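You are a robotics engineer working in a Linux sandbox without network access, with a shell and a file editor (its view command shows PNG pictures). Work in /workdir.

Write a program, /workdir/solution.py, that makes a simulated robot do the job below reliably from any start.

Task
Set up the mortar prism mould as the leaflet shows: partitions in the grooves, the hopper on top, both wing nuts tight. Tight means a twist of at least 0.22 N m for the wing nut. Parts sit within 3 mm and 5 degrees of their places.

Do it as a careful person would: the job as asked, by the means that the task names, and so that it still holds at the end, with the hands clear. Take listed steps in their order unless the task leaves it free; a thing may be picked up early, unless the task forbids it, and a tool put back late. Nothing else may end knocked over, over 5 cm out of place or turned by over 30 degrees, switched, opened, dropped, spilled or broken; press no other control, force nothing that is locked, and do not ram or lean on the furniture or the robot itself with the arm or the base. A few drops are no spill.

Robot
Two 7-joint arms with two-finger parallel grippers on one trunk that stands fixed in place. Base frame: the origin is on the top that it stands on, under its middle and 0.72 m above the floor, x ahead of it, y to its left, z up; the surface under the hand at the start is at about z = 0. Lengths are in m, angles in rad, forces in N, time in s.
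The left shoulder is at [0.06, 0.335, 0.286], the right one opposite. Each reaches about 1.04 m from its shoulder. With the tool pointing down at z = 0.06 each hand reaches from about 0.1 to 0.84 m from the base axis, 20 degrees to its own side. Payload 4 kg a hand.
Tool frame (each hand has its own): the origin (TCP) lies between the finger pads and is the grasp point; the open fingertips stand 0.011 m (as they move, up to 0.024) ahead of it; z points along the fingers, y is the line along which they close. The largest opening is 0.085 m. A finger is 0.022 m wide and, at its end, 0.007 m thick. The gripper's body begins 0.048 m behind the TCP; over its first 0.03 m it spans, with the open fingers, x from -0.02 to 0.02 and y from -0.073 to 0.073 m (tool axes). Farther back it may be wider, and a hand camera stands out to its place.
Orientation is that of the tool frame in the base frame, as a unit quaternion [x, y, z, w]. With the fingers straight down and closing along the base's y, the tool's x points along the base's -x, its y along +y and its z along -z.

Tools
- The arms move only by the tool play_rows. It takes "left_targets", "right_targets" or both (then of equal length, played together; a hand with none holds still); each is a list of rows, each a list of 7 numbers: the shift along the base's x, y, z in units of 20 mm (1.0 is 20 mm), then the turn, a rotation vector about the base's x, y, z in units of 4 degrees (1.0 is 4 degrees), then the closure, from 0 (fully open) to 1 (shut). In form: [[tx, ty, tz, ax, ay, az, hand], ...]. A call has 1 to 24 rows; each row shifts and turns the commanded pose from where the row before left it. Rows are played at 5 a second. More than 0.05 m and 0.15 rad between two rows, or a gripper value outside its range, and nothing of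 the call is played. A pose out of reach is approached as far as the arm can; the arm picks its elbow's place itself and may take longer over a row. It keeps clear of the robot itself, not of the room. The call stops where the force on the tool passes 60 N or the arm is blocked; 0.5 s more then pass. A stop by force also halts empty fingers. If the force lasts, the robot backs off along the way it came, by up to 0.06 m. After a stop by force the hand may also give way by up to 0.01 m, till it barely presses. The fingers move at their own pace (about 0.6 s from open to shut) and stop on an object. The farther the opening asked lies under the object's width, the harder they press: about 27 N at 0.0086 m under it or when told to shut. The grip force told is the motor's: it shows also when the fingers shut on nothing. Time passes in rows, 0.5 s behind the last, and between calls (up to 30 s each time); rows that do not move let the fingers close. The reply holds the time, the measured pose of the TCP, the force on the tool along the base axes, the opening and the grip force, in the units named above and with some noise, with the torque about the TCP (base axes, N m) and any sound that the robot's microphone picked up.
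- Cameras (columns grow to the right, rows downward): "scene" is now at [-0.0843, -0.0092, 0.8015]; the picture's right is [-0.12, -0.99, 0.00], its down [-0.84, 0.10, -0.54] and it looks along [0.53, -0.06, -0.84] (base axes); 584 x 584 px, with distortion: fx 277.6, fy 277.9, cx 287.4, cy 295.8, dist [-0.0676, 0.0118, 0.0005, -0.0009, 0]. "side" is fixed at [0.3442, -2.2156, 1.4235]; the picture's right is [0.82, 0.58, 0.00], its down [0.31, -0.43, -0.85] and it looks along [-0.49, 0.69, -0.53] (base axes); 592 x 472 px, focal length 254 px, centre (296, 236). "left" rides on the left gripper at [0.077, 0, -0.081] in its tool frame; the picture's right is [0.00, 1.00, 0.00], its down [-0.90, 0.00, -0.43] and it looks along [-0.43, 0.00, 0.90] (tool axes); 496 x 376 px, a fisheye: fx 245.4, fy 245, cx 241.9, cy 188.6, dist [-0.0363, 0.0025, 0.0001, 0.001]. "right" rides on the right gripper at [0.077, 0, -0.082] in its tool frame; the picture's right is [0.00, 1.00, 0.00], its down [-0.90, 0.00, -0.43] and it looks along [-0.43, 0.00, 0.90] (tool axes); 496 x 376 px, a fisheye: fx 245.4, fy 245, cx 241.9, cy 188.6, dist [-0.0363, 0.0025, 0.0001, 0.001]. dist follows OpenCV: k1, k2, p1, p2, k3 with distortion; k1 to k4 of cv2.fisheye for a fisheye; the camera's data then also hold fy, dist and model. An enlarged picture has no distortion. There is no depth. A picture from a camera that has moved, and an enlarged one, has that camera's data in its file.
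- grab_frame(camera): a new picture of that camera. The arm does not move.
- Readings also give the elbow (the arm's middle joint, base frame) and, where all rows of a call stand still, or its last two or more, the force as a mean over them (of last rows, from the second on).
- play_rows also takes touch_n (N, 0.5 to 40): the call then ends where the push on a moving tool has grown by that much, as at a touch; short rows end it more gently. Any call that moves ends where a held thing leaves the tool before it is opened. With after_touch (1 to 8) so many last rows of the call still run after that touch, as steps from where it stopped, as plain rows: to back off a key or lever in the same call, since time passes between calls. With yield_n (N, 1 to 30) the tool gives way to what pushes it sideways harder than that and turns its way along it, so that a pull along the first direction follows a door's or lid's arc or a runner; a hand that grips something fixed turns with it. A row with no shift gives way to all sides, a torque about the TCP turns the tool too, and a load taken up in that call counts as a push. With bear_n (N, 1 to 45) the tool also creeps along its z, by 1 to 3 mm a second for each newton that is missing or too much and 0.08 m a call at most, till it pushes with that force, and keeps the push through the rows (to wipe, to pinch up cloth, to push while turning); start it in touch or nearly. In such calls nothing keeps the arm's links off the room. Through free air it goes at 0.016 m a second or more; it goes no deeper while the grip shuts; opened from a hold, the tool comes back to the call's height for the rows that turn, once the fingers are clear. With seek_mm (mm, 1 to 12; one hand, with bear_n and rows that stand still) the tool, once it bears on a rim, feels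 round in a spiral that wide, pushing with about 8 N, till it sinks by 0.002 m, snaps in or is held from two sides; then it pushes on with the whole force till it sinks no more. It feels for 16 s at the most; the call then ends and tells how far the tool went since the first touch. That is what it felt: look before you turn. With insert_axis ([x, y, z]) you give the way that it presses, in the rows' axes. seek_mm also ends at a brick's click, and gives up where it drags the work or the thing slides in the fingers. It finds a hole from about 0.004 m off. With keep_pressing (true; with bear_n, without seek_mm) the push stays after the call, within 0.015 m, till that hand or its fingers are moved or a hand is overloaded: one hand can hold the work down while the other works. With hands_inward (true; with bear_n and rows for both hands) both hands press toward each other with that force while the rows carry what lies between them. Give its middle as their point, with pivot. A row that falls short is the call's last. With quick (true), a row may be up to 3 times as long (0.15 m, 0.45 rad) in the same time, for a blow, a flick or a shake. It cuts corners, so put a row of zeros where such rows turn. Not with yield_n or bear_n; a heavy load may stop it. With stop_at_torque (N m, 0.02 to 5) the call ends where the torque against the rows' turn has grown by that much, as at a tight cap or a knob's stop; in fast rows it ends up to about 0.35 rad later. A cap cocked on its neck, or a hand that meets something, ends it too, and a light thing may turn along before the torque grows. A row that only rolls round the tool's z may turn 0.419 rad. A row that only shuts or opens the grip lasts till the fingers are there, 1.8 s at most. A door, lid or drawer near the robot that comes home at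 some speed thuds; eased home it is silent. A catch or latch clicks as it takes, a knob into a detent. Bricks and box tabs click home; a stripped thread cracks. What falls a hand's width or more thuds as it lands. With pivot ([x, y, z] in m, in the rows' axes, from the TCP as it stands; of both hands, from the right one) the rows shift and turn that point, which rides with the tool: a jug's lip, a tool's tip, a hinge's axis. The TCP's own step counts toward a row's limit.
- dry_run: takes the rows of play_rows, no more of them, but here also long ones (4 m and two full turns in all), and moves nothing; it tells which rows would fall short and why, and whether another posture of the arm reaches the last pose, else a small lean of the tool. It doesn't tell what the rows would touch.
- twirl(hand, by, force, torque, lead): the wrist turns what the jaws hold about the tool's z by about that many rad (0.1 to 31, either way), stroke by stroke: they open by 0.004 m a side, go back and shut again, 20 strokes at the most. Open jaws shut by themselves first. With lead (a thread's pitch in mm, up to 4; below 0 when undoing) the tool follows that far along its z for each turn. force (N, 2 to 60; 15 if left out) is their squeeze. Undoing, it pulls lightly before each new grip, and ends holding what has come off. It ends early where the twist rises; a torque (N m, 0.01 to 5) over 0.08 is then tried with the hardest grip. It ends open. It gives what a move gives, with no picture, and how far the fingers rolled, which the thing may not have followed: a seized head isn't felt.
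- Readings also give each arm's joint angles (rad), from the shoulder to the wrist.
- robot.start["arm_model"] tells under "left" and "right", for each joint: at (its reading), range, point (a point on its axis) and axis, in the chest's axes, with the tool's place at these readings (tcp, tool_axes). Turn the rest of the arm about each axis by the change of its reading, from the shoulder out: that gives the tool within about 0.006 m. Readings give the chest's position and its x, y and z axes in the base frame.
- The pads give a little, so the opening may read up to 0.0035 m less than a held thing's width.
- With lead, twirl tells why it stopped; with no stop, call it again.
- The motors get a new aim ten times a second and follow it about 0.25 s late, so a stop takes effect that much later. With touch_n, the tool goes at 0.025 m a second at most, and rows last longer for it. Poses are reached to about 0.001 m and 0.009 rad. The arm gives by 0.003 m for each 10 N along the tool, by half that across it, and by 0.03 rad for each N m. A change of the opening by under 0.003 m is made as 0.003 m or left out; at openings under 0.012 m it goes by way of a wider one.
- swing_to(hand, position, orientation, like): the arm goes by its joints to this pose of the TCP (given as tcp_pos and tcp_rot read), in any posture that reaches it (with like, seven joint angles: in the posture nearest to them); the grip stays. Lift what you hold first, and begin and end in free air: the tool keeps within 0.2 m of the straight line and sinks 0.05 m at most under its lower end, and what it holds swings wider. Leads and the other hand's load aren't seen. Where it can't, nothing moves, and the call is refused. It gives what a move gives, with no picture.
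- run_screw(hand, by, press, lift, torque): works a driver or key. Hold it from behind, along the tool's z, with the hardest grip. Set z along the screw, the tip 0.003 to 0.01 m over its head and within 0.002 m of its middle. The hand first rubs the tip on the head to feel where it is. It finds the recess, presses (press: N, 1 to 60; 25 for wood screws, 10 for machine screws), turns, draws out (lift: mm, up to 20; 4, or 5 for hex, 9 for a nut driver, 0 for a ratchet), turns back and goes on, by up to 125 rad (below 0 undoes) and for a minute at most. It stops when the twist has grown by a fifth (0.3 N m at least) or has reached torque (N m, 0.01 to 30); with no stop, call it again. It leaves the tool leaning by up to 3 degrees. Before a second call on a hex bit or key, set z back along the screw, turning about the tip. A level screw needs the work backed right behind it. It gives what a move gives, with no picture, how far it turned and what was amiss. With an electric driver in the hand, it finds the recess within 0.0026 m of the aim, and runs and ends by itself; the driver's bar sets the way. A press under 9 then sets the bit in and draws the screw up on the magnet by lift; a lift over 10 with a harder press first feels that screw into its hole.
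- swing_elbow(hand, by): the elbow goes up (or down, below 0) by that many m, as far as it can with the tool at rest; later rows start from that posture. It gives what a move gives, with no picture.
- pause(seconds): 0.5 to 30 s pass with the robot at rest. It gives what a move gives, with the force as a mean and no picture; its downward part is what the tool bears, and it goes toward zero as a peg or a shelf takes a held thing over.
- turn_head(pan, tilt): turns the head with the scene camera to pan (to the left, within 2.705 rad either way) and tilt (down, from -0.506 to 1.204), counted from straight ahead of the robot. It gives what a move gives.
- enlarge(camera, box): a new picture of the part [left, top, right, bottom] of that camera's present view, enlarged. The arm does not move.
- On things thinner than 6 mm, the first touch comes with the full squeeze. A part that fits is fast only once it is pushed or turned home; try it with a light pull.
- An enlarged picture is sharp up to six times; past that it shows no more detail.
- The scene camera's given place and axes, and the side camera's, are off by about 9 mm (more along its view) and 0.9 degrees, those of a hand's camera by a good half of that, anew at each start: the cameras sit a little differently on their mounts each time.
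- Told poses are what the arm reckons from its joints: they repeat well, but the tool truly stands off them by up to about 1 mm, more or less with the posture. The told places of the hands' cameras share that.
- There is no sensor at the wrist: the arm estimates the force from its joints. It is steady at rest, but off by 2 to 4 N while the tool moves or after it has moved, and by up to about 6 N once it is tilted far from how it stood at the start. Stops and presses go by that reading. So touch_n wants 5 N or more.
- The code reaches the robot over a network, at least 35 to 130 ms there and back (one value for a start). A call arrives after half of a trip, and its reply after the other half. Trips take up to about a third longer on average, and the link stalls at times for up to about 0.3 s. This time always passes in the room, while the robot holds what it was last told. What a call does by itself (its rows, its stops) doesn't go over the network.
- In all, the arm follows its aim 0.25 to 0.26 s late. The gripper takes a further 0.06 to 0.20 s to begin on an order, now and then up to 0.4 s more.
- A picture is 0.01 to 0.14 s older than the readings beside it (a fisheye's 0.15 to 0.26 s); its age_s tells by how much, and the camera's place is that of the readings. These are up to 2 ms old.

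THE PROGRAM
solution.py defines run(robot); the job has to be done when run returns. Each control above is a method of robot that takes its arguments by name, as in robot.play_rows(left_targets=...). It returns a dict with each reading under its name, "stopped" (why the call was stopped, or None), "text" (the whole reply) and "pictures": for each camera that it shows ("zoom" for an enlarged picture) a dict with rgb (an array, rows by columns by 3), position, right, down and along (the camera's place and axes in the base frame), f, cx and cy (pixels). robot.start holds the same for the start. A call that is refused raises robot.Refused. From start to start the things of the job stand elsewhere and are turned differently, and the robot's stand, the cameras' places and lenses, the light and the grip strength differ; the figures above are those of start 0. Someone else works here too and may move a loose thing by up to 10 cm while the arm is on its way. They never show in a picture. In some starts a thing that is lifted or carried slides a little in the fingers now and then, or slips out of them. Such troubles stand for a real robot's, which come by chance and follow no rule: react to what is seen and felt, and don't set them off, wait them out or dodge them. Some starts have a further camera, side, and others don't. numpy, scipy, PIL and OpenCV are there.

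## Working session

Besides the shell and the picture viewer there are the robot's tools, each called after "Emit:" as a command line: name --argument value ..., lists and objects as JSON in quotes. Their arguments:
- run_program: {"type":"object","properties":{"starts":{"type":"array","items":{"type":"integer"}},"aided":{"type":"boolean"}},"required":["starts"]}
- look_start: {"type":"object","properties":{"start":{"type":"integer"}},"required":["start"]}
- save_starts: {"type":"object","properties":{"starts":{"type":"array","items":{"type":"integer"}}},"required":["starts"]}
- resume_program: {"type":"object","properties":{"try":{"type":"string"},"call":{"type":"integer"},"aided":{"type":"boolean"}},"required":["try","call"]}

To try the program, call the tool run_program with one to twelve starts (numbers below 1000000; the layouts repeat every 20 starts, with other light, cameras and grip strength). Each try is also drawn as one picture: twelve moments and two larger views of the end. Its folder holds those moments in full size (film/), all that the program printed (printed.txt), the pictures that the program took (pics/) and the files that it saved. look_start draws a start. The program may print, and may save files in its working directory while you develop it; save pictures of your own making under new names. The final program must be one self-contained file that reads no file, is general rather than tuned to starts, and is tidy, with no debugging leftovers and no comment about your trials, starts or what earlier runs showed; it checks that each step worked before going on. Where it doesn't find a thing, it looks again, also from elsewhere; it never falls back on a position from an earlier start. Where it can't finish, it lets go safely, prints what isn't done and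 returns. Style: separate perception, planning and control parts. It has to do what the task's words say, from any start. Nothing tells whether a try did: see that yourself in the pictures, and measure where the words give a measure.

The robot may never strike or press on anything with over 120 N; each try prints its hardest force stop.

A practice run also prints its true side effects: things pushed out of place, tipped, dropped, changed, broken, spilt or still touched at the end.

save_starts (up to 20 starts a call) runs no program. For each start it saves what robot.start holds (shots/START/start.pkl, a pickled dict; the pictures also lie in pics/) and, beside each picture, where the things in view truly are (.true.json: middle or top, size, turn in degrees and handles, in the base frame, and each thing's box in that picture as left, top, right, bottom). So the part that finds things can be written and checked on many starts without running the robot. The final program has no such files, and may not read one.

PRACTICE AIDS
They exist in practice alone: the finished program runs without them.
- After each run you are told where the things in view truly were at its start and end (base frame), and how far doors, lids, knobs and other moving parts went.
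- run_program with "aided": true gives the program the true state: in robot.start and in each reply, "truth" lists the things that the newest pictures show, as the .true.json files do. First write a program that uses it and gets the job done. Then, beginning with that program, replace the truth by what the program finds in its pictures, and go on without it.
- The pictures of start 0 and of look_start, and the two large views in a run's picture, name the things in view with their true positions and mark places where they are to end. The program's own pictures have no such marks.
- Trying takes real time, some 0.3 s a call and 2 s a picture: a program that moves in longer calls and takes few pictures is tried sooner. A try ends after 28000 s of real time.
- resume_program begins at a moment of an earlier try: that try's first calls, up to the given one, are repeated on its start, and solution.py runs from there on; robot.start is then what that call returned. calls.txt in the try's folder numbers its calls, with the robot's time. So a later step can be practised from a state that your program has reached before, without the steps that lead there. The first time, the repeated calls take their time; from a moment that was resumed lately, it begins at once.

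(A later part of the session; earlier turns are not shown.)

```bash
cd /workdir/dev; cat src/h_parts.py src/v_survey.py src/i_askew.py
```

```text
def colour_share(views, colour, points):
    """For a two-dimensional array of points, the share of the views that show a colour there."""
    votes = np.zeros((*points.shape[:2], 2))
    for view in views:
        layers = np.dstack([getattr(view.colours, colour) & view.clear, view.clear]).astype(np.float32)
        steepness = (view.eye[2] - points[..., 2]) / np.linalg.norm(points - view.eye, axis=2)
        votes += steepness[..., None] ** 4 * sample(layers, view.project(points))
    return (votes[..., 0] / (votes[..., 1] + 0.02)).astype(np.float32)


class ColourSlice:
    """A slice through the room at some height over the ground, with each cell's share of a colour.

    The views agree only where a surface of that colour truly lies at that height.
    """

    STEP = 0.002

    def __init__(self, views, colour, height, base, solids):
        xs, ys = np.arange(-0.05, 0.8, self.STEP), np.arange(-0.8, 0.8, self.STEP)
        self.cells = np.stack(np.broadcast_arrays(xs[:, None], ys[None], height), axis=2)
        self.cells[..., 2] += ground_at(base, self.cells)
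        self.share, self.base, self.solids = colour_share(views, colour, self.cells), base, solids

    def vacant(self, point):
        return within_reach(point) and self.solids.gaps(point[None] - 0.006 * Z).min() > 3 * MM

    def bars(self, length, width, least=0.35):
        """Level frames of the bars of about that size, with x along them, the clearest first."""
        size = int(np.hypot(*self.share.shape))
        middle = np.array(self.share.shape[::-1]) / 2
        along, across = round(length / self.STEP) | 1, round(width / self.STEP) | 1
        flank, end = across // 2 + 4, along // 2 + 6
        peaks = []
        for angle in np.arange(0, 180, 3.0):
            M = cv2.getRotationMatrix2D(tuple(middle), angle, 1.0)
            M[:, 2] += size / 2 - middle
            turned = cv2.warpAffine(self.share, M, (size, size))
            strip, cap = cv2.blur(turned, (3, along)), cv2.blur(turned, (across, 5))
            score = (cv2.blur(turned, (across, along))
                     - 0.5 * (np.roll(strip, flank, axis=1) + np.roll(strip, -flank, axis=1))
                     - 0.1 * (np.roll(cap, end, axis=0) + np.roll(cap, -end, axis=0)))
            back = cv2.invertAffineTransform(M)
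            for row, column in np.argwhere((score > least) & (score >= cv2.dilate(score, disc(3)))):
                y, x = back @ (column, row, 1) * self.STEP + self.cells[0, 0, [1, 0]]
                peaks.append((score[row, column], x, y, np.arctan2(back[0, 1], back[1, 1])))
        frames, taken = [], Solids()
        spine = np.linspace(-0.45, 0.45, 31)[:, None] * length * X
        for _, x, y, yaw in sorted(peaks, reverse=True):
            frame = flat_pose(x, y, self.cells[0, 0, 2] + ground_at(self.base, (x, y, 0)), yaw)
            if self.vacant(frame[:3, 3]) and taken.gaps(apply(frame, spine)).min(initial=1) > 4 * MM:
                frames.append(frame)
                taken += box(-length / 2, length / 2, -width / 2, width / 2, -1, 1).at(frame)
        return frames


def nearest_views(views, place, count=4):
    """The views that show a place from nearest."""
    showing = [view for view in views if view.sees(place[None])[0]]
    return sorted(showing, key=lambda view: np.linalg.norm(view.eye - place))[:count]


def top_match(views, plate):
    """How well a plate's top face fills a patch of steel, with none round it: 1 at best."""
    hx, hy, hz = np.abs(plate.rest.shape.points).max(axis=0)
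    xs, ys = np.linspace(4 * MM - hx, hx - 4 * MM, 40), np.linspace(2.5 * MM - hy, hy - 2.5 * MM, 20)
    lines = [lattice(xs, [b * (hy + out)], [hz]) for out in (-2 * MM, 2.5 * MM) for b in (-1, 1)]
    lines += [lattice([-hx - out, hx + out], ys, [hz]) for out in (-3 * MM, 4 * MM)]
    shares = colour_share(views, "steel", apply(plate.frame, lines))
    return float(shares.mean(axis=1) @ (0.25, 0.25, -0.25, -0.25, 0.5, -0.5))


def plate_guesses(frame, lying, ground):
    """Every way in which a plate could make a bar at that frame."""
    return [Thing(kind, rest, flat_pose(*frame[:2, 3], ground + rest.height, yaw_of(frame) + yaw), 0, ground)
            for kind in (PARTITION, END_PLATE) for rest in kind.rests if rest.name == lying
            for yaw in np.arange(0, rest.period - 1, np.pi)]


def find_level_plates(views, base, fixed):
    groups, plates = [], []
    for lying, height, width in (("upright", PLATE_HEIGHT + 2.5 * MM, 0.009), ("flat", 0.012, 0.037)):
        bars = ColourSlice(views, "steel", height, base, fixed).bars(0.166, width)
        groups += [plate_guesses(frame, lying, ground_at(base, frame[:3, 3])) for frame in bars]
    for rivals in groups:
        others = fixed + union(other[0].solids for other in groups if other is not rivals)
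        near = nearest_views(views, rivals[0].place)
        fits = [rival.fitted(near, 0.006, others) for rival in rivals]
        for fit in fits:
            fit.score = (fit.score + top_match(near, fit)) / 2
        plates.append(max(fits, key=lambda fit: fit.score))
    return plates


def best_fit(views, rivals, reach, others):
    """Fit the likelier of the silhouette matches to the edges, and keep the best by both measures."""
    rivals = sorted(rivals, key=lambda rival: -rival.score)
    rivals = [rival for rival in rivals[:5] if rival.score > rivals[0].score - 0.12]
    fits = [rival.fitted(views, reach, others) for rival in rivals]
    for fit, rival in zip(fits, rivals):
        fit.score = (2 * fit.score + rival.score) / 3
    return max(fits, key=lambda fit: fit.score, default=None)


def find_coloured(views, kind, base, others, ground=None):
    """The hoppers, sleeves or nuts that at least two views agree on; on the bench or base plate, or at a given height."""
    sightings = [poses for view in views for poses in find_by_colour(view, kind, ground, base) if poses[0].score > 0.5]
    sightings = [poses for poses in sightings if others.gaps(poses[0].place[None] + 0.01 * Z).min() > 3 * MM]
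    sightings.sort(key=lambda poses: -poses[0].score)
    size, found = np.abs(kind.shape.points[:, :2]).max(), []
    while sightings and len(found) < kind.count + 3:
        first = sightings[0][0]
        agreeing = [poses for poses in sightings if distance(poses[0].frame, first.frame) < 0.4 * size + 0.007]
        sightings = [poses for poses in sightings if distance(poses[0].frame, first.frame) > size + 0.007]
        if len(agreeing) > 1:
            rivals = [thing for poses in agreeing[:2] for thing in poses[:3]]
            found.append(best_fit(nearest_views(views, first.place), rivals, 0.003 + 0.03 * size, others))
    return found


def apart(things):
    """The things without those that are poorer sightings of another."""
    return [thing for thing in things
            if not any(other.score > thing.score and distance(other.frame, thing.frame) < 0.018 for other in things)]


def find_parts(views, base, fixed, wanted, mishaps):
    """The loose parts. Of look-alikes, those near the base plate are taken to be its own."""

    def likeliest(found):
        def merit(thing):
            return thing.score - max(distance(thing.frame, base.frame) - 0.5, 0)

        found = sorted((thing for thing in found if merit(thing) > 0.48), key=merit, reverse=True)
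        return [thing for kind in PARTS for thing in [t for t in found if t.kind is kind][:wanted[kind] + 1]]

    plates = wanted[END_PLATE] + wanted[PARTITION]
    things = likeliest(find_plates(views, base, fixed, plates, mishaps)) if plates else []
    for kind in (HOPPER, SLEEVE, NUT):
        others = fixed + union(thing.solids for thing in things)
        found = find_coloured(views, kind, base, others) if wanted[kind] else []
        if kind is HOPPER and wanted[kind] and mishaps and all(thing.score < SURE for thing in found):
            found += filter(None, [find_fallen_hopper(views, others)])
        if kind in SMALL_PARTS and mishaps and sum(thing.score > SURE for thing in found) < wanted[kind]:
            found = apart(found + [thing for ground in LEDGES for thing in find_coloured(views, kind, base, others, ground)
                                   if borne(thing, others) and not on_bare_bench(views, thing)])
        things += likeliest(found)[:wanted[kind]]
    return things


def recognise_plate(view, thing, others):
    """A plate as a close view shows it. It may be of the other kind, lean, or have been pushed along."""
    def best_of(rivals):
        fits = [rival.fitted([view], 0.01, others).fitted([view], 0.003, others) for rival in rivals]
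        return max(fits, key=lambda fit: fit.score + 0.03 * (fit.kind is thing.kind) - 0.08 * (fit.rest.name == "askew"))

    def in_any_way(plate):
        turns = (PARTITION, np.eye(4)), (END_PLATE, np.eye(4)), (END_PLATE, HALF_TURN)
        found = best_of([plate] + plate_guesses(plate.frame, plate.rest.name, plate.ground))
        if found.score < CERTAIN or found.rest.name == "askew":
            found = best_of([found] + [askew(kind, found.pose @ S @ turn(X, lean * DEG)) for kind, S in turns for lean in (0, -15, 15)])
        return found

    found = in_any_way(thing)
    if found.score < CERTAIN:
        pushed = best_of(Thing(thing.kind, thing.rest, thing.frame @ shift(along * MM), 0, thing.ground) for along in range(-60, 61, 12))
        found = max(found, in_any_way(pushed), key=lambda fit: fit.score - distance(fit.frame, thing.frame))
    return found


def recognise(view, thing, others):
    """A thing as a close view shows it, or None if it is not about where it was."""
    kind, frame = thing.kind, thing.frame
    if kind in THICKNESS:
        found = recognise_plate(view, thing, others)
    elif kind is HOPPER:
        found = thing.fitted([view], 0.01, others).fitted([view], 0.003, others)
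    else:
        near = [poses for poses in find_by_colour(view, kind, thing.ground) if distance(poses[0].frame, frame) < 0.03]
        rivals = min(near, key=lambda poses: distance(poses[0].frame, frame), default=[])
        found = best_fit([view], rivals, 0.002, others)
        found = found and found.fitted([view], 0.001, others)
    return found if found and found.score > 0.5 else None


def fit_held(views, kind, guess, tool, others, jolted=False):
    """The fit of a part in the jaws, where it may have slid down or swung between the pads.

    A partition is seen edge on, which tells little of its swing; unless jolted, it is taken to be as it was grasped.
    """
    across = tool[:3, 1]
    level = unit(np.cross(across, Z))
    pads = pose(guess[:3, 3], np.c_[level, across, np.cross(level, across)])
    in_pads = inverse(pads) @ guess
    shape = Group([(kind.shape, in_pads)])
    swings = jolted or kind is not PARTITION
    sideways = 3 * MM if jolted or kind in (END_PLATE, HOPPER) else MM
    sigma = [sideways, MM, 4 * MM, 0.012, 0.1 if swings else 0.002, 0.05 if kind is NUT else 0.012]
    starts = [lifted(pads, -sunk * MM) for sunk in (0, 4, 8, 12)]
    if kind is NUT and tilt_of(guess) < 0.2:
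        starts += [start @ turn(Z, yaw * DEG) for start in starts for yaw in (-22, 22)]
        sigma[5] = 0.3
    fits = [fit_shape(views, shape, start, sigma, 0.002, others, prior=pads) for start in starts]
    if jolted or swings and max(fit.support for fit in fits) < 0.75:
        starts = [lifted(pads, -sunk * MM) @ turn(Y, angle * DEG) for angle in (-5, 5, -10, 10, -15, 15) for sunk in (-4, 0, 5)]
        fits += [fit_shape(views, shape, start, sigma, 0.003, others, prior=pads) for start in starts]
    best = max(fits, key=lambda fit: fit.support * min(fit.count / (0.7 * fits[0].count + 1), 1) - 4 * distance(fit.pose, pads))
    best = fit_shape(views, shape, best.pose, sigma, 0.0015, others, prior=pads)
    best.pose = best.pose @ in_pads
    return best


def fit_offered(view, kind, guess, others):
    """The fit of a plate that the other hand holds out by its edges; it may have slid or rolled there."""
    sigma = [5 * MM, 4 * MM, 3 * MM, 0.15, 0.03, 0.06]
    starts = [lifted(guess, -sunk * MM) @ turn(X, roll * DEG) for sunk in (0, 5) for roll in (0, -15, 15, -30, 30)]
    fits = [fit_shape([view], kind.shape, start, sigma, 0.004, others, prior=guess) for start in starts]
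    return max(fits, key=lambda fit: fit.support - 0.2 * angle_between(fit.pose, guess))


def fit_mould(views, scene, guess, others):
    """The frame of the base plate, by all that shows of the mould as it stands."""
    sigma = [MM, MM, 0.5 * MM, 0.002, 0.002, 0.005]
    fit = fit_shape(views, scene.mould(), guess, sigma, 0.002, others)
    return fit.pose if fit.support > 0.4 else guess


def misfit(kind, part, seat):
    """How far a part is from its seat: in place, and in turn."""
    if kind in SMALL_PARTS:
        return distance(part, seat), min(tilt_of(part), np.pi - tilt_of(part))
    return distance(part, seat), min(angle_between(part @ S, seat) for S in symmetries(kind, flips=True))


def find_seated(views, scene, frame, slot, guesses):
    """The part that sits right in a slot, or None; and its pose for these views' arm, whose `frame` of the base plate is given."""
    kind = slot.kind
    frame = fit_mould(views, scene, frame, kind.shape.solids.at(guesses[0]))
    back, others = scene.base.frame @ inverse(frame), scene.mould().solids.at(frame)
    sigma = [1.5 * MM, 1.5 * MM, MM, 0.01, 0.01, 0.2 if kind is NUT else 0.01]
    fit = max((fit_shape(views, kind.shape, guess, sigma, 0.003, others) for guess in guesses), key=lambda fit: fit.support)
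    thing = standing(kind, back @ fit.pose)
    off, turned = misfit(kind, thing.pose, scene.seat(slot))
    say('  seated?', kind.name, round(fit.support, 2), fit.count)
    return thing if fit.support > 0.5 and off < 3.5 * MM + NUT_TRAVEL * (kind is NUT) and turned < 3 * DEG else None, fit.pose


# ======================================================================
# Control: travelling and surveying
# ======================================================================

PARK_OFFSET = 0.4
VANTAGES = ((0.0, 0.28), (0.07, 0.24), (0.03, 0.2))


def downward(x, y, z, yaw):
    """The tool pointing down; at yaw 0 its camera is on the side of the base's +x."""
    return flat_pose(x, y, z, yaw) @ DOWN


class Cell:
    """The two arms and the scene that they work in."""

    def __init__(self, robot):
        self.link, self.scene = Link(robot), Scene()
        self.left, self.right = self.arms = Arm(self.link, "left"), Arm(self.link, "right")
        self.left.other, self.right.other = self.right, self.left
        self.vantages = itertools.cycle(VANTAGES)

    def router(self, arm):
        return Router(arm.kinematics, BENCH + self.scene.obstacles(), arm.other.body(), arm.hand())

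    def ease(self, arm):
        """Swing the elbow back where it has wandered to an awkward place."""
        joints = self.router(arm).easier_posture(arm.joints, arm.pose)
        if joints is not None:
            say('  ease',arm.joints.round(1))
            with contextlib.suppress(Refused):
< truncated 14 characters >  arm.swing(arm.pose, joints)

    def go(self, arm, goals, then=()):
        """Travel to one of the goals, from which the arm can go on through `then`."""
        router = self.router(arm)

        def still_clear(poses):
            return router.follows(arm.joints, poses) is not None

        def swing(T, joints):
            try:
                return arm.swing(T, joints)
            except Refused:
                say('   refused',arm.joints.round(1),joints.round(1))
                router.refused.append(np.array([arm.joints, joints]))
                return False

        for _ in range(12):
            route = router.best_route(arm.joints, arm.pose, goals, then)
            if not route:
                way_out = router.way_out(arm.joints, arm.pose)
                if way_out:
                    arm.travel(way_out, still_clear)
                elif not router.narrow():
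                    break
                say('   narrow or way out',bool(way_out))
                continue
            predicted(router, arm, route)
            if (arm.travel(route.before, still_clear) and all(swing(*ends) for ends in route.swings)
                    and arm.travel(route.after, still_clear) and router.follows(arm.joints, [arm.pose], then) is not None):
                return predicted(router, arm)
            say('   replan', arm.joints)
        raise Blocked(f"the {arm.side} arm finds no clear way")

    def hover(self, arm, x, y, z, yaw):
        """Bring the tool to about that place, pointing down, and let it come to rest."""
        inward = -np.sign(y - self.scene.base.place[1])
        self.go(arm, [downward(x + dx, y + inward * dy, z, yaw + turned * DEG)
                      for dy in (0, 0.04, 0.08) for dx in (0, 0.05) for turned in (0, -15, 15, -30, 30)])
        arm.rest(1)

    def park(self, arm):
        """Take the arm well aside of the base plate."""
        x, y, _ = self.scene.base.place
        aside = np.sign(arm.kinematics.shoulder[1])
        if aside * (arm.pose[1, 3] - y) < PARK_OFFSET - 0.09 or arm.pose[2, 3] < 0.23:
            self.hover(arm, x, y + aside * PARK_OFFSET, 0.28, 0)
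        self.ease(arm)
        arm.parked_body = arm.body()

    def first_look(self):
        """Find the walls and the base plate, roughly, in the pictures of the start; failing that, with the head turned."""
        pictures = self.link.robot.start["pictures"]
        views, robot = [arm.view(pictures[arm.side]) for arm in self.arms], self.left.body() + self.right.body()
        for pan in (None, 0.3, -0.4, 0.7):
            if pan:
                self.link.call("turn_head", pan=pan, tilt=1.0)
                pictures = self.link.call("grab_frame", camera="scene")["pictures"]
            views.append(View(pictures["scene"], Mount(), None, robot))
            bases = [poses[0] for view in views for poses in find_by_colour(view, BASE)]
            if bases:
                base = max(bases, key=lambda thing: thing.score)
                base.frame = flat_pose(*base.place, wrap(yaw_of(base.frame), np.pi))
                self.scene.room, self.scene.base = BenchMap(views).room().grown(0.01), base
                return
        raise Setback("the base plate is not found")

    def calibrate(self, arm):
        """Fit the camera's mount, and the base plate, to three close views of the plate."""
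        base, views = self.scene.base, []
        for yaw in (np.pi, np.pi / 2, 0):
            self.hover(arm, *base.place[:2], 0.19, yaw)
            views.append(arm.look(base.points, margin=20))
        found = [poses[0] for view in views for poses in find_by_colour(view, BASE) if poses[0].score > 0.85]
        if found:
            yaw = np.mean([wrap(yaw_of(thing.frame), np.pi) for thing in found])
            base.frame = flat_pose(*np.mean([thing.place for thing in found], axis=0), yaw)
        for reach in (0.008, 0.003):
            base = base.fitted(views, reach, mount=arm.mount)
        if base.score < 0.5:
            raise Setback("the base plate does not show clearly")
        self.scene.base, arm.base_frame = base, base.frame

    def note_seated(self, arm, views):
        """Note the parts that sit in their slots already, as one may that slipped out of the jaws over it."""
        scene = self.scene
        for step in scene.steps:
            for slot in (slot for slot in step if not slot.thing):
                seat = arm.base_frame @ inverse(scene.base.frame) @ scene.seat(slot)
                guesses = [seat] if slot.kind is not NUT else [
                    lifted(seat, -share * NUT_TRAVEL) @ turn(Z, yaw * DEG) for share in (0, 0.5, 1) for yaw in range(0, 180, 20)]
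                slot.thing, _ = find_seated(views, scene, arm.base_frame, slot, guesses)
            if not all(slot.thing for slot in step):
                return

    def survey(self):
        """Look over the whole bench with both hands' cameras, from other places each time, and list the loose parts."""
        scene, views, close = self.scene, [], {arm: [] for arm in self.arms}
        ahead, height = next(self.vantages)
        for arm, steps in ((self.right, (-0.38, -0.19, 0)), (self.left, (0.4, 0.2, 0))):
            self.park(arm.other)
            for yaw, order in ((np.pi, steps), (0, steps[::-1])):
                for step in order:
                    self.hover(arm, scene.base.place[0] + ahead, scene.base.place[1] + step, height, yaw)
                    views.append(arm.look_around())
                    if step == 0 and arm.base_frame is not None:
                        close[arm].append(arm.look(scene.base.points))
                if arm.base_frame is None:
                    self.calibrate(arm)
        self.park(self.left)
        self.note_seated(self.left, close[self.left])
        bench = BenchMap(views)
        if not len(scene.spots):
            scene.room = bench.room().grown(0.005)
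        scene.things = find_parts(views, scene.base, scene.fixed(), scene.wanted(), scene.mishaps)
        scene.spots, scene.elbow_room = bench.elbow_room(union(t.solids for t in scene.things if t.kind.colour))


# ======================================================================
# Perception: parts that have fallen and lie askew
# ======================================================================

SURE, CERTAIN, FALL_REACH = 0.7, 0.83, 0.22


class ColourField:
    """For one view, how far points show outside the patches of a colour (below 0: inside)."""

    def __init__(self, view, colour):
        mask = getattr(view.colours, colour)
        outside, inside = (ndimage.distance_transform_edt(~(m & view.clear)) for m in (mask, ~mask))
        self.view, self.layers = view, np.dstack([outside - inside, view.clear]).astype(np.float32)

    def at(self, poses, points):
        """For each pose and each point that it carries: that distance in m, and whether the point shows."""
        placed = points @ poses[:, :3, :3].transpose(0, 2, 1) + poses[:, None, :3, 3]
        pixels, shows = np.moveaxis(sample(self.layers, self.view.project(placed)), 2, 0)
        return pixels * np.linalg.norm(poses[:, None, :3, 3] - self.view.eye, axis=2) / self.view.f[0], shows


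def plate_match(fields, kind, poses, blur):
    """How well a plate at each pose explains the patches of steel: 1 at best.

    Only the faces that mirror the ceiling look like steel; the others take the colour of what they stand on.
    """
    half, normals = np.abs(kind.shape.points).max(axis=0), np.array([Y, Z, -Y, -Z])
    corners = normals + np.roll(normals, -1, axis=0)
    points = half * np.concatenate([corners[:, None] + np.linspace(-0.9, 0.9, 6)[:, None] * X,
                                    normals[:, None] + np.array([-1, 1, -0.8, -0.3, 0.3, 0.8])[:, None] * X], axis=1)
    faces = normals @ poses[:, :3, :3].transpose(0, 2, 1)
    gain, total = 0, 0
    for field in fields:
        sight = unit(field.view.eye - poses[:, None, :3, 3])
        facing = (faces * sight).sum(axis=2)
        bright = (facing > 0.1) & (2 * facing * faces[..., 2] - sight[..., 2] > 0.1)
        off, shows = (a.reshape(len(poses), 4, -1) for a in field.at(poses, points.reshape(-1, 3)))
        weights = np.repeat(np.dstack([bright ^ np.roll(bright, -1, axis=1), 3 * bright, bright]), (6, 2, 4), axis=2) * shows
        off[..., 8:] = np.maximum(off[..., 8:], 0)
        gain += (weights * (np.exp(-0.5 * (off / blur) ** 2) - 0.5 * (off > 2 * blur))).sum(axis=(1, 2))
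        total += weights.sum(axis=(1, 2))
    return gain / np.maximum(total, 8 * len(fields))


def hopper_match(fields, kind, poses, blur):
    """The share of a hopper at each pose that shows within the patches of its colour."""
    votes = [field.at(poses, kind.spheres.centres[::6]) for field in fields]
    gain = sum(shows * np.exp(-0.5 * (np.maximum(off, 0) / blur) ** 2) for off, shows in votes)
    return gain.mean(axis=1) / np.maximum(sum(shows for _, shows in votes).mean(axis=1), 0.4 * len(fields))


def climb(match, start, spread):
    """The pose near `start` that matches best, and its match. `spread` is for the shifts in the base's axes and the turns in its own."""
    random, middle, spread = np.random.default_rng(0), np.zeros(6), np.diag(spread)
    for blur in np.geomspace(6 * MM, 1.5 * MM, 8):
        steps = middle + random.standard_normal((160, 6)) @ spread
        poses = np.tile(start, (len(steps), 1, 1))
        poses[:, :3, 3] += steps[:, :3]
        poses[:, :3, :3] = start[:3, :3] @ Rotation.from_rotvec(steps[:, 3:]).as_matrix()
        scores = match(poses, blur)
        best = steps[np.argsort(-scores)[:20]]
        middle = best.mean(axis=0)
        spread = np.linalg.cholesky(np.cov(best.T) + 0.15 * spread.T @ spread).T
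    return scores.max(), poses[scores.argmax()]


def askew(kind, part, score=0.0):
    """The thing for a part at any pose."""
    frame = flat_pose(*part[:3, 3], yaw_of(part))
    rest = Rest("askew", kind.shape, inverse(frame) @ part, part[2, 3], 2 * np.pi, (4 * MM, 0.12, 0.04))
    return Thing(kind, rest, frame, score)


def fit_askew(views, kind, starts, spread, others):
    """The part that shows near one of the starts, in whatever way it lies."""
    fields = [ColourField(view, kind.colour or "steel") for view in views]

    def match(poses, blur):
        placed = kind.spheres.centres[::9] @ poses[:, :3, :3].transpose(0, 2, 1) + poses[:, None, :3, 3]
        sunk = np.minimum(near.gaps(placed.reshape(-1, 3)).min(axis=0).reshape(len(poses), -1), 0).mean(axis=1)
        return (hopper_match if kind is HOPPER else plate_match)(fields, kind, poses, blur) + sunk / (2 * MM)

    near = BENCH + others.only(others.gaps(starts[0][None, :3, 3])[:, 0] < 0.15)
    peaks = sorted((climb(match, start, spread) for start in starts), key=lambda peak: -peak[0])
    fits = [askew(kind, part @ S).fitted(views, 0.005, others) for score, part in peaks[:4] if score > peaks[0][0] - 0.15
            for S in (np.eye(4), turn(Z, np.pi))[:1 + (kind is END_PLATE)]]
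    fits = [askew(kind, fit.pose, (fit.score + match(fit.pose[None], 2 * MM)[0]) / 2) for fit in fits]
    return max(fits, key=lambda fit: fit.score)


def unexplained(views, points, solids):
    """The share of the lines of sight through the points that meet none of the solids on their way to the bench."""
    eyes = [view.eye for view in views]
    return np.mean([~solids.hide(eye + (points - eye) * eye[2] / (eye[2] - points[:, 2:]), eye) for eye in eyes])


def find_fallen_plates(views, base, fixed, sure, mishaps):
    """Plates in any attitude, other than the sure ones, near the places of the mishaps."""
    found, spine = [], np.linspace(-0.07, 0.07, 8)[:, None] * X
    for height in (0.012, 0.03, 0.05, 0.08):
        others = fixed + union(plate.solids for plate in sure + [plate for plate in found if plate.score > SURE])
        pale = above_base(others, base).grown(5 * MM)
        for frame in ColourSlice(views, "steel", height, base, others).bars(0.166, 0.028, 0.3):
            near = nearest_views(views, frame[:3, 3], 6)
            if (np.linalg.norm((mishaps - frame[:3, 3])[:, :2], axis=1).min() < FALL_REACH
                    and unexplained(near, apply(frame, spine), pale) > 0.2):
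                starts = [lifted(frame, -0.006) @ turn(X, roll) for roll in np.arange(8) * np.pi / 8]
                found += [fit_askew(near, kind, starts, [0.012, 0.012, 0.012, 0.15, 0.12, 0.1], others) for kind in THICKNESS]
    return found


def above_base(solids, base):
    return solids.only(solids.gaps(base.place[None] + BASE_TOP / 2 * Z)[:, 0] > 0)


def find_plates(views, base, fixed, count, mishaps):
    """The plates that stand or lie level and, where there are too few of them after a mishap, those that lie askew."""
    level = find_level_plates(views, base, fixed)
    sure = [plate for plate in level if plate.score > SURE]
    fallen = find_fallen_plates(views, base, fixed, sure, np.array(mishaps)) if mishaps and len(sure) < count else []
    plates = []
    for plate in sorted(level + fallen, key=lambda plate: -plate.score - 0.05 * (plate in level)):
        others = above_base(fixed, base) + union(other.solids for other in plates)
        middles = apply(plate.pose, plate.kind.spheres.centres)
        if ((others.gaps(middles).min(axis=0) < 0).mean() < 0.2 and (plate in level or borne(plate, others)
                and unexplained(nearest_views(views, plate.place, 6), middles, others.grown(3 * MM)) > 0.15)):
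            plates.append(plate)
    return [askew(plate.kind, plate.pose, plate.score) if propped(plate) else plate for plate in plates]


def propped(plate):
    """Whether a plate that was fitted as lying flat rests on something other than the ground."""
    return plate.rest.name == "flat" and (plate.place[2] > plate.ground + plate.rest.height + 3 * MM or tilt_of(plate.frame) > 0.08)


def find_fallen_hopper(views, others):
    """The hopper in any attitude and at any height, or None."""
    sightings = [(poses[0], view.eye) for view in views for poses in find_by_colour(view, HOPPER)]
    sightings = sorted(sightings, key=lambda sighting: -sighting[0].score)[:3]
    starts = [moved(thing.frame, (eye - thing.place) * height / eye[2]) for thing, eye in sightings for height in (0.01, 0.05, 0.09)]
    if starts:
        return fit_askew(nearest_views(views, starts[0][:3, 3], 6), HOPPER, starts, [0.02, 0.02, 0.02, 0.25, 0.2, 0.15], others)
    return None


def on_bare_bench(views, thing):
    """Whether the bench top shows round a small part, at the height of its underside."""
    ring = [turn(Z, angle)[:3, 0] * 0.03 + (*thing.place[:2], thing.ground) for angle in np.arange(24) * np.pi / 12]
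    return thing.ground < BASE_TOP and colour_share(views, "bench", np.array([ring])).mean() > 0.3


def borne(thing, others):
    """Whether something can bear the thing: the bench, low clutter or one of the other solids."""
    return thing.points[:, 2].min() < 0.02 or others.gaps(thing.points).min() < 4 * MM
```

```bash
cd /workdir/dev; cat src/d_parts.py src/t_control.py src/c_gripper.py; wc src/*.py
```

```text
# ======================================================================
# The parts of the kit
# ======================================================================

BASE_HALF, BASE_TOP = (0.100, 0.145), 0.012
PIN_X, PIN_Y, PIN_TOP = 0.050, 0.087, 0.0263
STUD_Y, STUD_TOP, COLLAR_TOP = 0.128, 0.095, 0.0512
PLATE_HEIGHT = 0.040
END_PLATE_SIZE, PARTITION_SIZE = np.array([(0.180, 0.014, PLATE_HEIGHT), (0.166, 0.010, PLATE_HEIGHT)])
LEAFLET_LEAN, RACK_HEIGHT = 22 * DEG, 0.015
GROOVES, GROOVE_WIDTH, GROOVE_DEPTH = (-0.075, -0.025, 0.025, 0.075), 0.0114, 0.0036
HOPPER_HEIGHT, EAR_THICKNESS = 0.028, 0.006
SLEEVE_HEIGHT, SLEEVE_RADIUS = 0.026, 0.011
HUB_HEIGHT, HUB_RADIUS, NUT_HEIGHT, NUT_SPAN = 0.013, 0.009, 0.025, 0.042
SLEEVE_TOP = BASE_TOP + PLATE_HEIGHT + EAR_THICKNESS + SLEEVE_HEIGHT
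LEDGES = 0.005, BASE_TOP + PLATE_HEIGHT + EAR_THICKNESS, BASE_TOP + PLATE_HEIGHT + HOPPER_HEIGHT
NUT_TRAVEL, PITCH = 7 * MM, 1.25 * MM
WING = [(0.009, 0.003), (0.0138, 0.0043), (0.021, 0.015), (0.0205, 0.023), (0.0155, 0.025), (0.009, 0.0135)]


def base_shape():
    """The base plate. Origin: on the table under its middle; the studs lie along y."""
    hx, hy = BASE_HALF
    shape = Shape(box(-hx, hx, -hy, hy, 0, BASE_TOP - 0.5 * MM))
    shape.rectangle(-hx + 0.6 * MM, hx - 0.6 * MM, -hy + 0.6 * MM, hy - 0.6 * MM, BASE_TOP, 5 * MM, 0.4)
    for b in (-1, 1):
        y = b * STUD_Y
        shape.solids += cylinder(0, y, 0.008, 0, COLLAR_TOP) + cylinder(0, y, 0.004, 0, STUD_TOP - MM)
        shape.circle(0, y, 0.0031, STUD_TOP, 12)
        shape.circle(0, y, 0.008, COLLAR_TOP, 24)
        shape.shaft(0, y, 0.004, COLLAR_TOP, STUD_TOP, 12)
        shape.shaft(0, y, 0.008, BASE_TOP, COLLAR_TOP, 6, 0.5)
        for a in (-1, 1):
            shape.solids += cylinder(a * PIN_X, b * PIN_Y, 0.003, 0, PIN_TOP - 2 * MM)
            shape.circle(a * PIN_X, b * PIN_Y, 0.0017, PIN_TOP, 12)
            shape.circle(a * 0.085, b * 0.130, 0.00335, 0.0145, 16)
            shape.hole(a * 0.085, b * 0.130, 0.0016, 0.0145, 8)
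    return shape


def end_plate_shape():
    """An end plate. Origin: its middle; x runs along it, z up, and the grooves face +y."""
    hx, hy, hz = END_PLATE_SIZE / 2
    corners = [(-hx, hy), (-hx, -hy), (hx, -hy), (hx, hy)]
    solids = box(-hx, hx, -hy, hy - GROOVE_DEPTH, -hz, hz)
    for x in GROOVES[::-1]:
        a, b = x + GROOVE_WIDTH / 2, x - GROOVE_WIDTH / 2
        solids += box(corners[-1][0], a, 0, hy, -hz, hz)
        corners += [(a, hy), (a, hy - GROOVE_DEPTH), (b, hy - GROOVE_DEPTH), (b, hy)]
    shape = Shape(solids + box(corners[-1][0], -hx, 0, hy, -hz, hz))
    for z in (-hz, hz):
        shape.outline([(x, y, z) for x, y in corners], 2.5 * MM)
        for x in (-PIN_X, PIN_X):
            shape.hole(x, 0, 0.0034, z, 20)
    for x, y in corners:
        shape.line((x, y, -hz), (x, y, hz), 5 * MM, 0.6)
    return shape


def partition_shape():
    """A partition, with bevelled edges. Origin: its middle; x runs along it, z up."""
    half, bevel = PARTITION_SIZE / 2, MM
    shape = Shape(Solids([np.eye(4)], [half - bevel / 2], [False]))
    for i, a, b in itertools.product(range(3), (-1, 1), (-1, 1)):
        along, u, v = np.roll(np.eye(3), -i, axis=0) * [[1], [a], [b]]
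        middle, end = (u + v) * (half - bevel / 2), along * (half - bevel)
        shape.line(middle - end, middle + end, min(end.sum() / 8, 3 * MM), 1.0, unit(u + v), (u - v) * bevel / 2)
    return shape


def hopper_shape():
    """The hopper. Origin: the middle of its underside; the ears lie along x."""
    top, ear = HOPPER_HEIGHT, EAR_THICKNESS
    shape = Shape(union(box(a * 0.080, a * 0.086, -0.076, 0.076, 0, top)
                        + box(-0.086, 0.086, a * 0.070, a * 0.076, 0, top)
                        + box(-0.086, 0.086, a * 0.022, a * 0.028, 0, top)
                        + box(a * 0.086, a * 0.142, -0.014, 0.014, 0, ear) for a in (-1, 1)))
    shape.rectangle(-0.086, 0.086, -0.076, 0.076, top - 0.3 * MM, 5 * MM)
    for y0, y1 in ((-0.070, -0.028), (-0.022, 0.022), (0.028, 0.070)):
        shape.rectangle(0.080, -0.080, y0, y1, top - 0.3 * MM, 5 * MM)
    for a in (-1, 1):
        for b in (-1, 1):
            shape.line((a * 0.086, b * 0.0138, ear), (a * 0.142, b * 0.0138, ear))
        shape.line((a * 0.1418, -0.014, ear), (a * 0.1418, 0.014, ear))
        shape.hole(a * STUD_Y, 0, 0.005, ear, 20)
    return shape


def sleeve_shape():
    """A sleeve. Origin: its middle; z is its axis."""
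    half = SLEEVE_HEIGHT / 2
    shape = Shape(cylinder(0, 0, SLEEVE_RADIUS, -half, half))
    for z in (-half, half):
        shape.circle(0, 0, SLEEVE_RADIUS - 0.1 * MM, z, 40)
        shape.hole(0, 0, 0.0056, z, 20, 0.5)
    shape.shaft(0, 0, SLEEVE_RADIUS, -half, half, 10)
    return shape


def nut_shape():
    """A wing nut. Origin: the middle of its underside; z is its axis, the wings lie along x."""
    wing = (box(-0.0035, 0.0035, -0.0022, 0.0022, -0.0095, 0.0095).at(shift(0.0145, 0, 0.014) @ turn(Y, 0.54))
            + box(0.016, 0.0205, -0.0022, 0.0022, 0.015, 0.023))
    shape = Shape(cylinder(0, 0, HUB_RADIUS, 0, HUB_HEIGHT) + wing + wing.at(turn(Z, np.pi)))
    for z in (0, HUB_HEIGHT):
        shape.circle(0, 0, HUB_RADIUS - 0.25 * MM, z, 32)
        shape.hole(0, 0, 0.0047, z, 20, 0.7)
    shape.shaft(0, 0, HUB_RADIUS, 0, HUB_HEIGHT, 6)
    for a, y in itertools.product((-1, 1), (-0.0017, 0.0017)):
        for (x0, z0), (x1, z1) in zip(WING, WING[1:]):
            shape.line((a * x0, y, z0), (a * x1, y, z1), 1.5 * MM, 0.7)
    return shape


class Rest:
    """One way in which a part lies on the bench.

    `lay` is the part's pose in a level frame at `height`; the look repeats after the yaw `period`;
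    `play` is how far it may be off this way of lying: in height, and in tilt about x and y.
    """

    def __init__(self, name, shape, lay, height, period, play):
        self.name, self.lay, self.height, self.period, self.play = name, lay, height, period, play
        self.shape = Group([(shape, lay)])
        self.lowest = -self.shape.points[:, 2].min()


class Kind:
    """A kind of part: how many there are, its colour, its shape and the ways it can lie."""

    def __init__(self, name, count, colour, shape, rests):
        self.name, self.count, self.colour, self.shape = name, count, colour, shape
        self.rests = [Rest(label, shape, *details) for label, *details in rests]
        self.spheres = covering_spheres(shape.solids, 0.01)


def plate_kind(name, count, shape, size, faces):
    """`faces` are the quarter turns that lay the plate on a face that looks different."""
    rests = [("upright", np.eye(4), PLATE_HEIGHT / 2 + 3 * MM, len(faces) * np.pi, (5 * MM, 0.02, 0.002))]
    rests += [("flat", turn(X, face * np.pi / 2), size[1] / 2 + MM, np.pi, (4 * MM, 0.08, 0.03)) for face in faces]
    return Kind(name, count, None, shape, rests)


LEVEL = (0.3 * MM, 0.003, 0.003)
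ON_SIDE = turn(X, np.pi / 2)
BASE = Kind("base", 1, "red", base_shape(), [("upright", np.eye(4), 0, np.pi, (0.1 * MM, 1e-4, 1e-4))])
END_PLATE = plate_kind("end plate", 2, end_plate_shape(), END_PLATE_SIZE, (1, -1))
PARTITION = plate_kind("partition", 4, partition_shape(), PARTITION_SIZE, (1,))
HOPPER = Kind("hopper", 1, "green", hopper_shape(), [("upright", np.eye(4), 0, np.pi, (2 * MM, 0.02, 0.01))])
SLEEVE = Kind("sleeve", 2, "black", sleeve_shape(), [
    ("upright", np.eye(4), SLEEVE_HEIGHT / 2, 0, LEVEL), ("lying", ON_SIDE, SLEEVE_RADIUS, np.pi, LEVEL)])
NUT = Kind("wing nut", 2, "gold", nut_shape(), [
    ("upright", shift(0, 0, -0.01), 0.01, np.pi, LEVEL),
    *[("lying", turn(Y, roll) @ ON_SIDE @ shift(0, 0, -0.011), HUB_RADIUS, 2 * np.pi, (0.3 * MM, 0.003, 0.15))
      for roll in (0, -0.3, 0.3)],
    ("on its wings", turn(X, 2.09) @ shift(0, 0, -0.011), 0.0088, 2 * np.pi, (0.5 * MM, 0.03, 0.01))])
THICKNESS = {END_PLATE: END_PLATE_SIZE[1], PARTITION: PARTITION_SIZE[1]}
PARTS, SMALL_PARTS = (END_PLATE, PARTITION, HOPPER, SLEEVE, NUT), (SLEEVE, NUT)


# ======================================================================
# Control: one arm with its gripper and camera
# ======================================================================

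STRETCH = 9


class Setback(Exception):
    """A step did not go as planned."""


class Refused(Setback):
    """The robot refuses a call."""


class Blocked(Setback):
    """An arm finds no clear way."""


class Lost(Setback):
    """A part is not where it was thought to be."""


class Jammed(Lost):
    """The jaws cannot get round a part, or it does not come free."""


class Link:
    """The connection to the robot, with its newest readings."""

    def __init__(self, robot):
        self.robot, self.readings = robot, dict(robot.start)

    def call(self, name, **arguments):
        try:
            reply = getattr(self.robot, name)(**arguments)
        except self.robot.Refused as refusal:
            raise Refused(f"{name} was refused: {refusal}") from None
        self.readings.update(reply)
        return reply


class Held:
    """A part in the jaws: its pose in the tool frame, and the least opening that still holds it."""

    def __init__(self, kind, grip, in_tool):
        self.kind, self.grip, self.in_tool = kind, grip, in_tool
        self.least = 0.6 * THICKNESS.get(kind, grip.width) - 2 * MM


class Arm:
    def __init__(self, link, side):
        self.link, self.side = link, side
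        start = link.robot.start
        chest = pose(start["chest position"], np.array(start["chest axes"]).T)
        self.kinematics = Kinematics(start["arm_model"][side], chest)
        self.mount = Mount()
        self.lens = View(start["pictures"][side], Mount())
        self.lens_in_tool = inverse(self.pose) @ self.lens.told
        self.closure = 1 - min(self.opening / FULL_OPENING, 1)
        self.held, self.other, self.parked_body, self.base_frame = None, None, None, None

    def reading(self, name):
        return self.link.readings[f"{self.side}_{name}"]

    @property
    def pose(self):
        return pose(self.reading("tcp_pos"), Rotation.from_quat(self.reading("tcp_rot")).as_matrix())

    @property
    def joints(self):
        return np.array(self.reading("joint angles"))

    @property
    def opening(self):
        return float(np.clip(self.reading("opening"), 0, FULL_OPENING))

    @property
    def force(self):
        return np.array(self.reading("ft_force"))

    @property
    def twist(self):
        return self.reading("moment")[2]

    @property
    def part(self):
        """The pose of the held part."""
        return self.pose @ self.held.in_tool

    def tool_for(self, part):
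        """The tool pose that brings the held part to that pose."""
        return part @ inverse(self.held.in_tool)

    def rows_to(self, poses):
        rows, last = [], self.pose
        for T in poses:
            rows.append([*(T[:3, 3] - last[:3, 3]) / 0.02, *rotation_between(last, T) / (4 * DEG), self.closure])
            last = T
        return [[float(v) for v in row] for row in rows]

    def order(self, name, **arguments):
        """One call that moves this arm. Returns why it stopped early, if it did."""
        stopped = self.link.call(name, **arguments)["stopped"]
        for arm in (self, self.other):
            if arm.held and arm.opening < arm.held.least:
                name, arm.held = arm.held.kind.name, None
                raise Lost(f"the {name} slipped out of the jaws")
        return stopped

    def play(self, poses, **options):
        """Lead the tool through the poses. A held part that only shifts in the jaws does not end the move."""
        jolts = 0
        while poses:
            poses = straight(self.pose, poses[0], step=0.048, turn_step=0.145) + poses[1:]
            part, poses = poses[:24], poses[24:]
            stopped = self.order("play_rows", **{f"{self.side}_targets": self.rows_to(part)}, **options)
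            if stopped and "left the tool" in stopped and jolts < 5:
                reached = np.argmin([distance(T, self.pose) + 0.1 * angle_between(T, self.pose) for T in part])
                poses, jolts = part[reached:] + poses, jolts + 1
            elif stopped:
                return stopped
        return None

    def set_opening(self, opening):
        self.closure = float(np.clip(1 - opening / FULL_OPENING, 0, 1))
        self.rest(1)

    def rest(self, rows=2, **options):
        still = [[0.0] * 6 + [self.closure]] * rows
        return self.order("play_rows", **{f"{self.side}_targets": still}, **options)

    def move(self, goal, step=0.03, **options):
        return self.play(straight(self.pose, goal, step=step), **options)

    def roll(self, angle, step=0.27, **options):
        """Turn the tool about its own z."""
        angles = np.linspace(0, angle, int(np.ceil(abs(angle) / step)) + 1)[1:]
        return self.play([self.pose @ turn(Z, a) for a in angles], **options)

    def travel(self, poses, still_clear):
        """Play the poses stretch by stretch, as long as the rest is clear from the posture that the arm has come to."""
        for i in range(0, len(poses), STRETCH):
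            if i and not still_clear(poses[i:]):
                return False
            stopped = self.play(poses[i:i + STRETCH])
            if stopped:
                raise Setback(f"the {self.side} arm was stopped: {stopped}")
        return True

    def swing(self, T, joints):
        stopped = self.order("swing_to", hand=self.side, position=T[:3, 3].tolist(), like=joints.tolist(),
                             orientation=Rotation.from_matrix(T[:3, :3]).as_quat().tolist())
        if stopped and "left the tool" not in stopped:
            raise Setback(f"the {self.side} arm was stopped: {stopped}")
        return not stopped

    def links(self):
        """The arm from its foot to its wrist, as spheres."""
        centres, radii, _ = link_spheres(self.kinematics, self.joints[None])
        x, y, z = self.kinematics.shoulder
        return Spheres(centres[0], radii) + Spheres(lattice([x], [y], np.linspace(0.03, z, 7)), 0.05)

    def hand(self):
        """The hand and what it holds, as spheres in the tool frame."""
        load = self.held.kind.spheres.at(self.held.in_tool) if self.held else Spheres()
        return gripper_spheres(round(self.opening, 3)) + load

    def body(self):
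        return self.links() + self.hand().at(self.pose)

    def view(self, picture):
        return View(picture, self.mount, gripper_solids(self.opening).at(self.pose), self.links() + self.other.body())

    def look_around(self):
        """A whole picture from the hand's camera."""
        return self.view(self.link.call("grab_frame", camera=self.side)["pictures"][self.side])

    def look(self, points, margin=8):
        """An enlarged picture of the points from the hand's camera."""
        pixels = self.lens.project(points, self.pose @ self.lens_in_tool @ self.mount.error)
        size = np.array([self.lens.width, self.lens.height])
        pixels = np.clip(pixels, 0, size)
        low, high = pixels.min(axis=0) - margin, pixels.max(axis=0) + margin
        half = np.clip((high - low).max() / 2, 42, 170)
        middle = np.clip((low + high) / 2, half, size - half)
        frame = [int(v) for v in (*(middle - half), *(middle + half))]
        picture = self.link.call("enlarge", camera=self.side, box=frame)["pictures"]["zoom"]
        return self.view(picture)


# ======================================================================
# The gripper, in its tool frame
# ======================================================================

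FULL_OPENING = 0.085
PAD_LENGTH, PAD_HALF_WIDTH, PAD_THICKNESS = 0.0375, 0.011, 0.0075


def finger_joints(opening):
    """(y, z) of the joints of one finger's linkage: inner, pad, outer, elbow and drive."""
    inner, drive = np.array([0.0132, -0.0775]), np.array([0.0306, -0.0835])
    lean = np.arcsin((opening / 2 + PAD_THICKNESS - inner[0]) / 0.0575)
    pad = inner + 0.0575 * np.array([np.sin(lean), np.cos(lean)])
    swing = 0.570 - lean
    elbow = drive + 0.0318 * np.array([np.cos(swing), np.sin(swing)])
    return inner, pad, pad + (0.018, -0.0065), elbow, drive


def tip_ahead(opening):
    """How far the fingertips stand ahead of the TCP."""
    return finger_joints(opening)[1][1] + 0.0445


def gripper_solids(opening):
    """The fingers and the palm, as they hide things from the hand's camera."""
    inner, pad, outer, elbow, drive = finger_joints(opening)
    tip, near = tip_ahead(opening), opening / 2

    def link(a, b, half_width):
        length = np.linalg.norm(b - a) / 2 + 0.007
        slope = turn(X, np.arctan2(b[1] - a[1], b[0] - a[0]))
        return box(-half_width, half_width, -length, length, -0.007, 0.007).at(shift(0, *(a + b) / 2) @ slope)

    finger = union([box(-PAD_HALF_WIDTH, PAD_HALF_WIDTH, near, near + PAD_THICKNESS, tip - PAD_LENGTH, tip),
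                    box(-0.011, 0.011, near, near + 0.014, pad[1], tip - 0.015),
                    link(inner, pad, 0.0195), link(pad, outer, 0.0135),
                    link(outer, elbow, 0.0135), link(elbow, drive, 0.0135)])
    return finger + finger.at(turn(Z, np.pi)) + box(-0.0375, 0.0375, -0.043, 0.043, -0.14, -0.066)


class Spheres:
    """A moving body as a cloud of spheres, for clearance checks."""

    def __init__(self, centres=(), radii=()):
        self.centres = np.array(centres, float).reshape(-1, 3)
        self.radii = np.zeros(len(self.centres)) + radii

    def __add__(self, other):
        return Spheres(np.vstack([self.centres, other.centres]), np.concatenate([self.radii, other.radii]))

    def at(self, T):
        return Spheres(apply(T, self.centres), self.radii)


def lattice(xs, ys, zs):
    return np.array(list(itertools.product(xs, ys, zs)))


@functools.lru_cache(maxsize=256)
def gripper_spheres(opening):
    """The whole hand: fingers, palm and camera."""
    inner, pad, outer, elbow, drive = finger_joints(opening)
    tip, near, r = tip_ahead(opening), opening / 2, PAD_THICKNESS / 2

    def link(a, b, half_width, n):
        xs = np.linspace(0.007 - half_width, half_width - 0.007, 2 + (half_width > 0.015))
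        return Spheres([(x, y, z) for y, z in np.linspace(a, b, n) for x in xs], 0.0072)

    finger = (Spheres(lattice(np.linspace(-0.0075, 0.0075, 4), [near + r], tip - np.linspace(r, 0.034, 6)), r)
              + Spheres(lattice([-0.011, 0, 0.011], [near, near + PAD_THICKNESS], [tip]), 0.0)
              + link((near + 0.007, tip - 0.022), pad, 0.012, 3) + link(inner, pad, 0.0195, 5)
              + link(outer, elbow, 0.0135, 5) + link(elbow, drive, 0.0135, 3))
    palm = (Spheres(lattice([-0.02, 0.02], [-0.025, 0, 0.025], [-0.083]), 0.02)
            + Spheres(lattice([0], [0], [-0.105, -0.13]), 0.043))
    camera = (Spheres(lattice([0.055, 0.08], [-0.015, 0.015], [-0.095]), 0.02)
              + Spheres(lattice([0.058], [-0.026, 0, 0.026], [-0.153]), 0.026)
              + Spheres(lattice([-0.04], [0], [-0.115]), 0.022))
    return finger + finger.at(turn(Z, np.pi)) + palm + camera


def covering_spheres(solids, step=0.02):
    """Spheres that roughly cover the solids."""
    cover = Spheres()
    for T, half in zip(solids.poses, solids.halves):
        counts = np.ceil(2 * half / step).astype(int)
        ticks = [(np.arange(n) + 0.5) * 2 * h / n - h for h, n in zip(half, counts)]
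        cover += Spheres(apply(T, lattice(*ticks)), np.linalg.norm(half / counts))
    return cover
    97    292   2279 src/a_geom.py
   156    839   6907 src/b_solids.py
    90    470   4048 src/c_gripper.py
   160   1169   7983 src/d_parts.py
   209   1262  10480 src/e_view.py
    34    233   1937 src/f_colour.py
   189   1192  10084 src/g_find.py
   247   1862  13829 src/h_parts.py
   157   1157   8866 src/i_askew.py
    89    565   4408 src/p_kin.py
   267   1697  13625 src/q_route.py
   225   1572  11186 src/r_scene.py
   289   1888  16154 src/s_plan.py
   191    770   7415 src/t_control.py
   149    755   7319 src/v_survey.py
   367   1949  18591 src/w_skills.py
   124    472   5072 src/y_job.py
  3040  18144 150183 total
```

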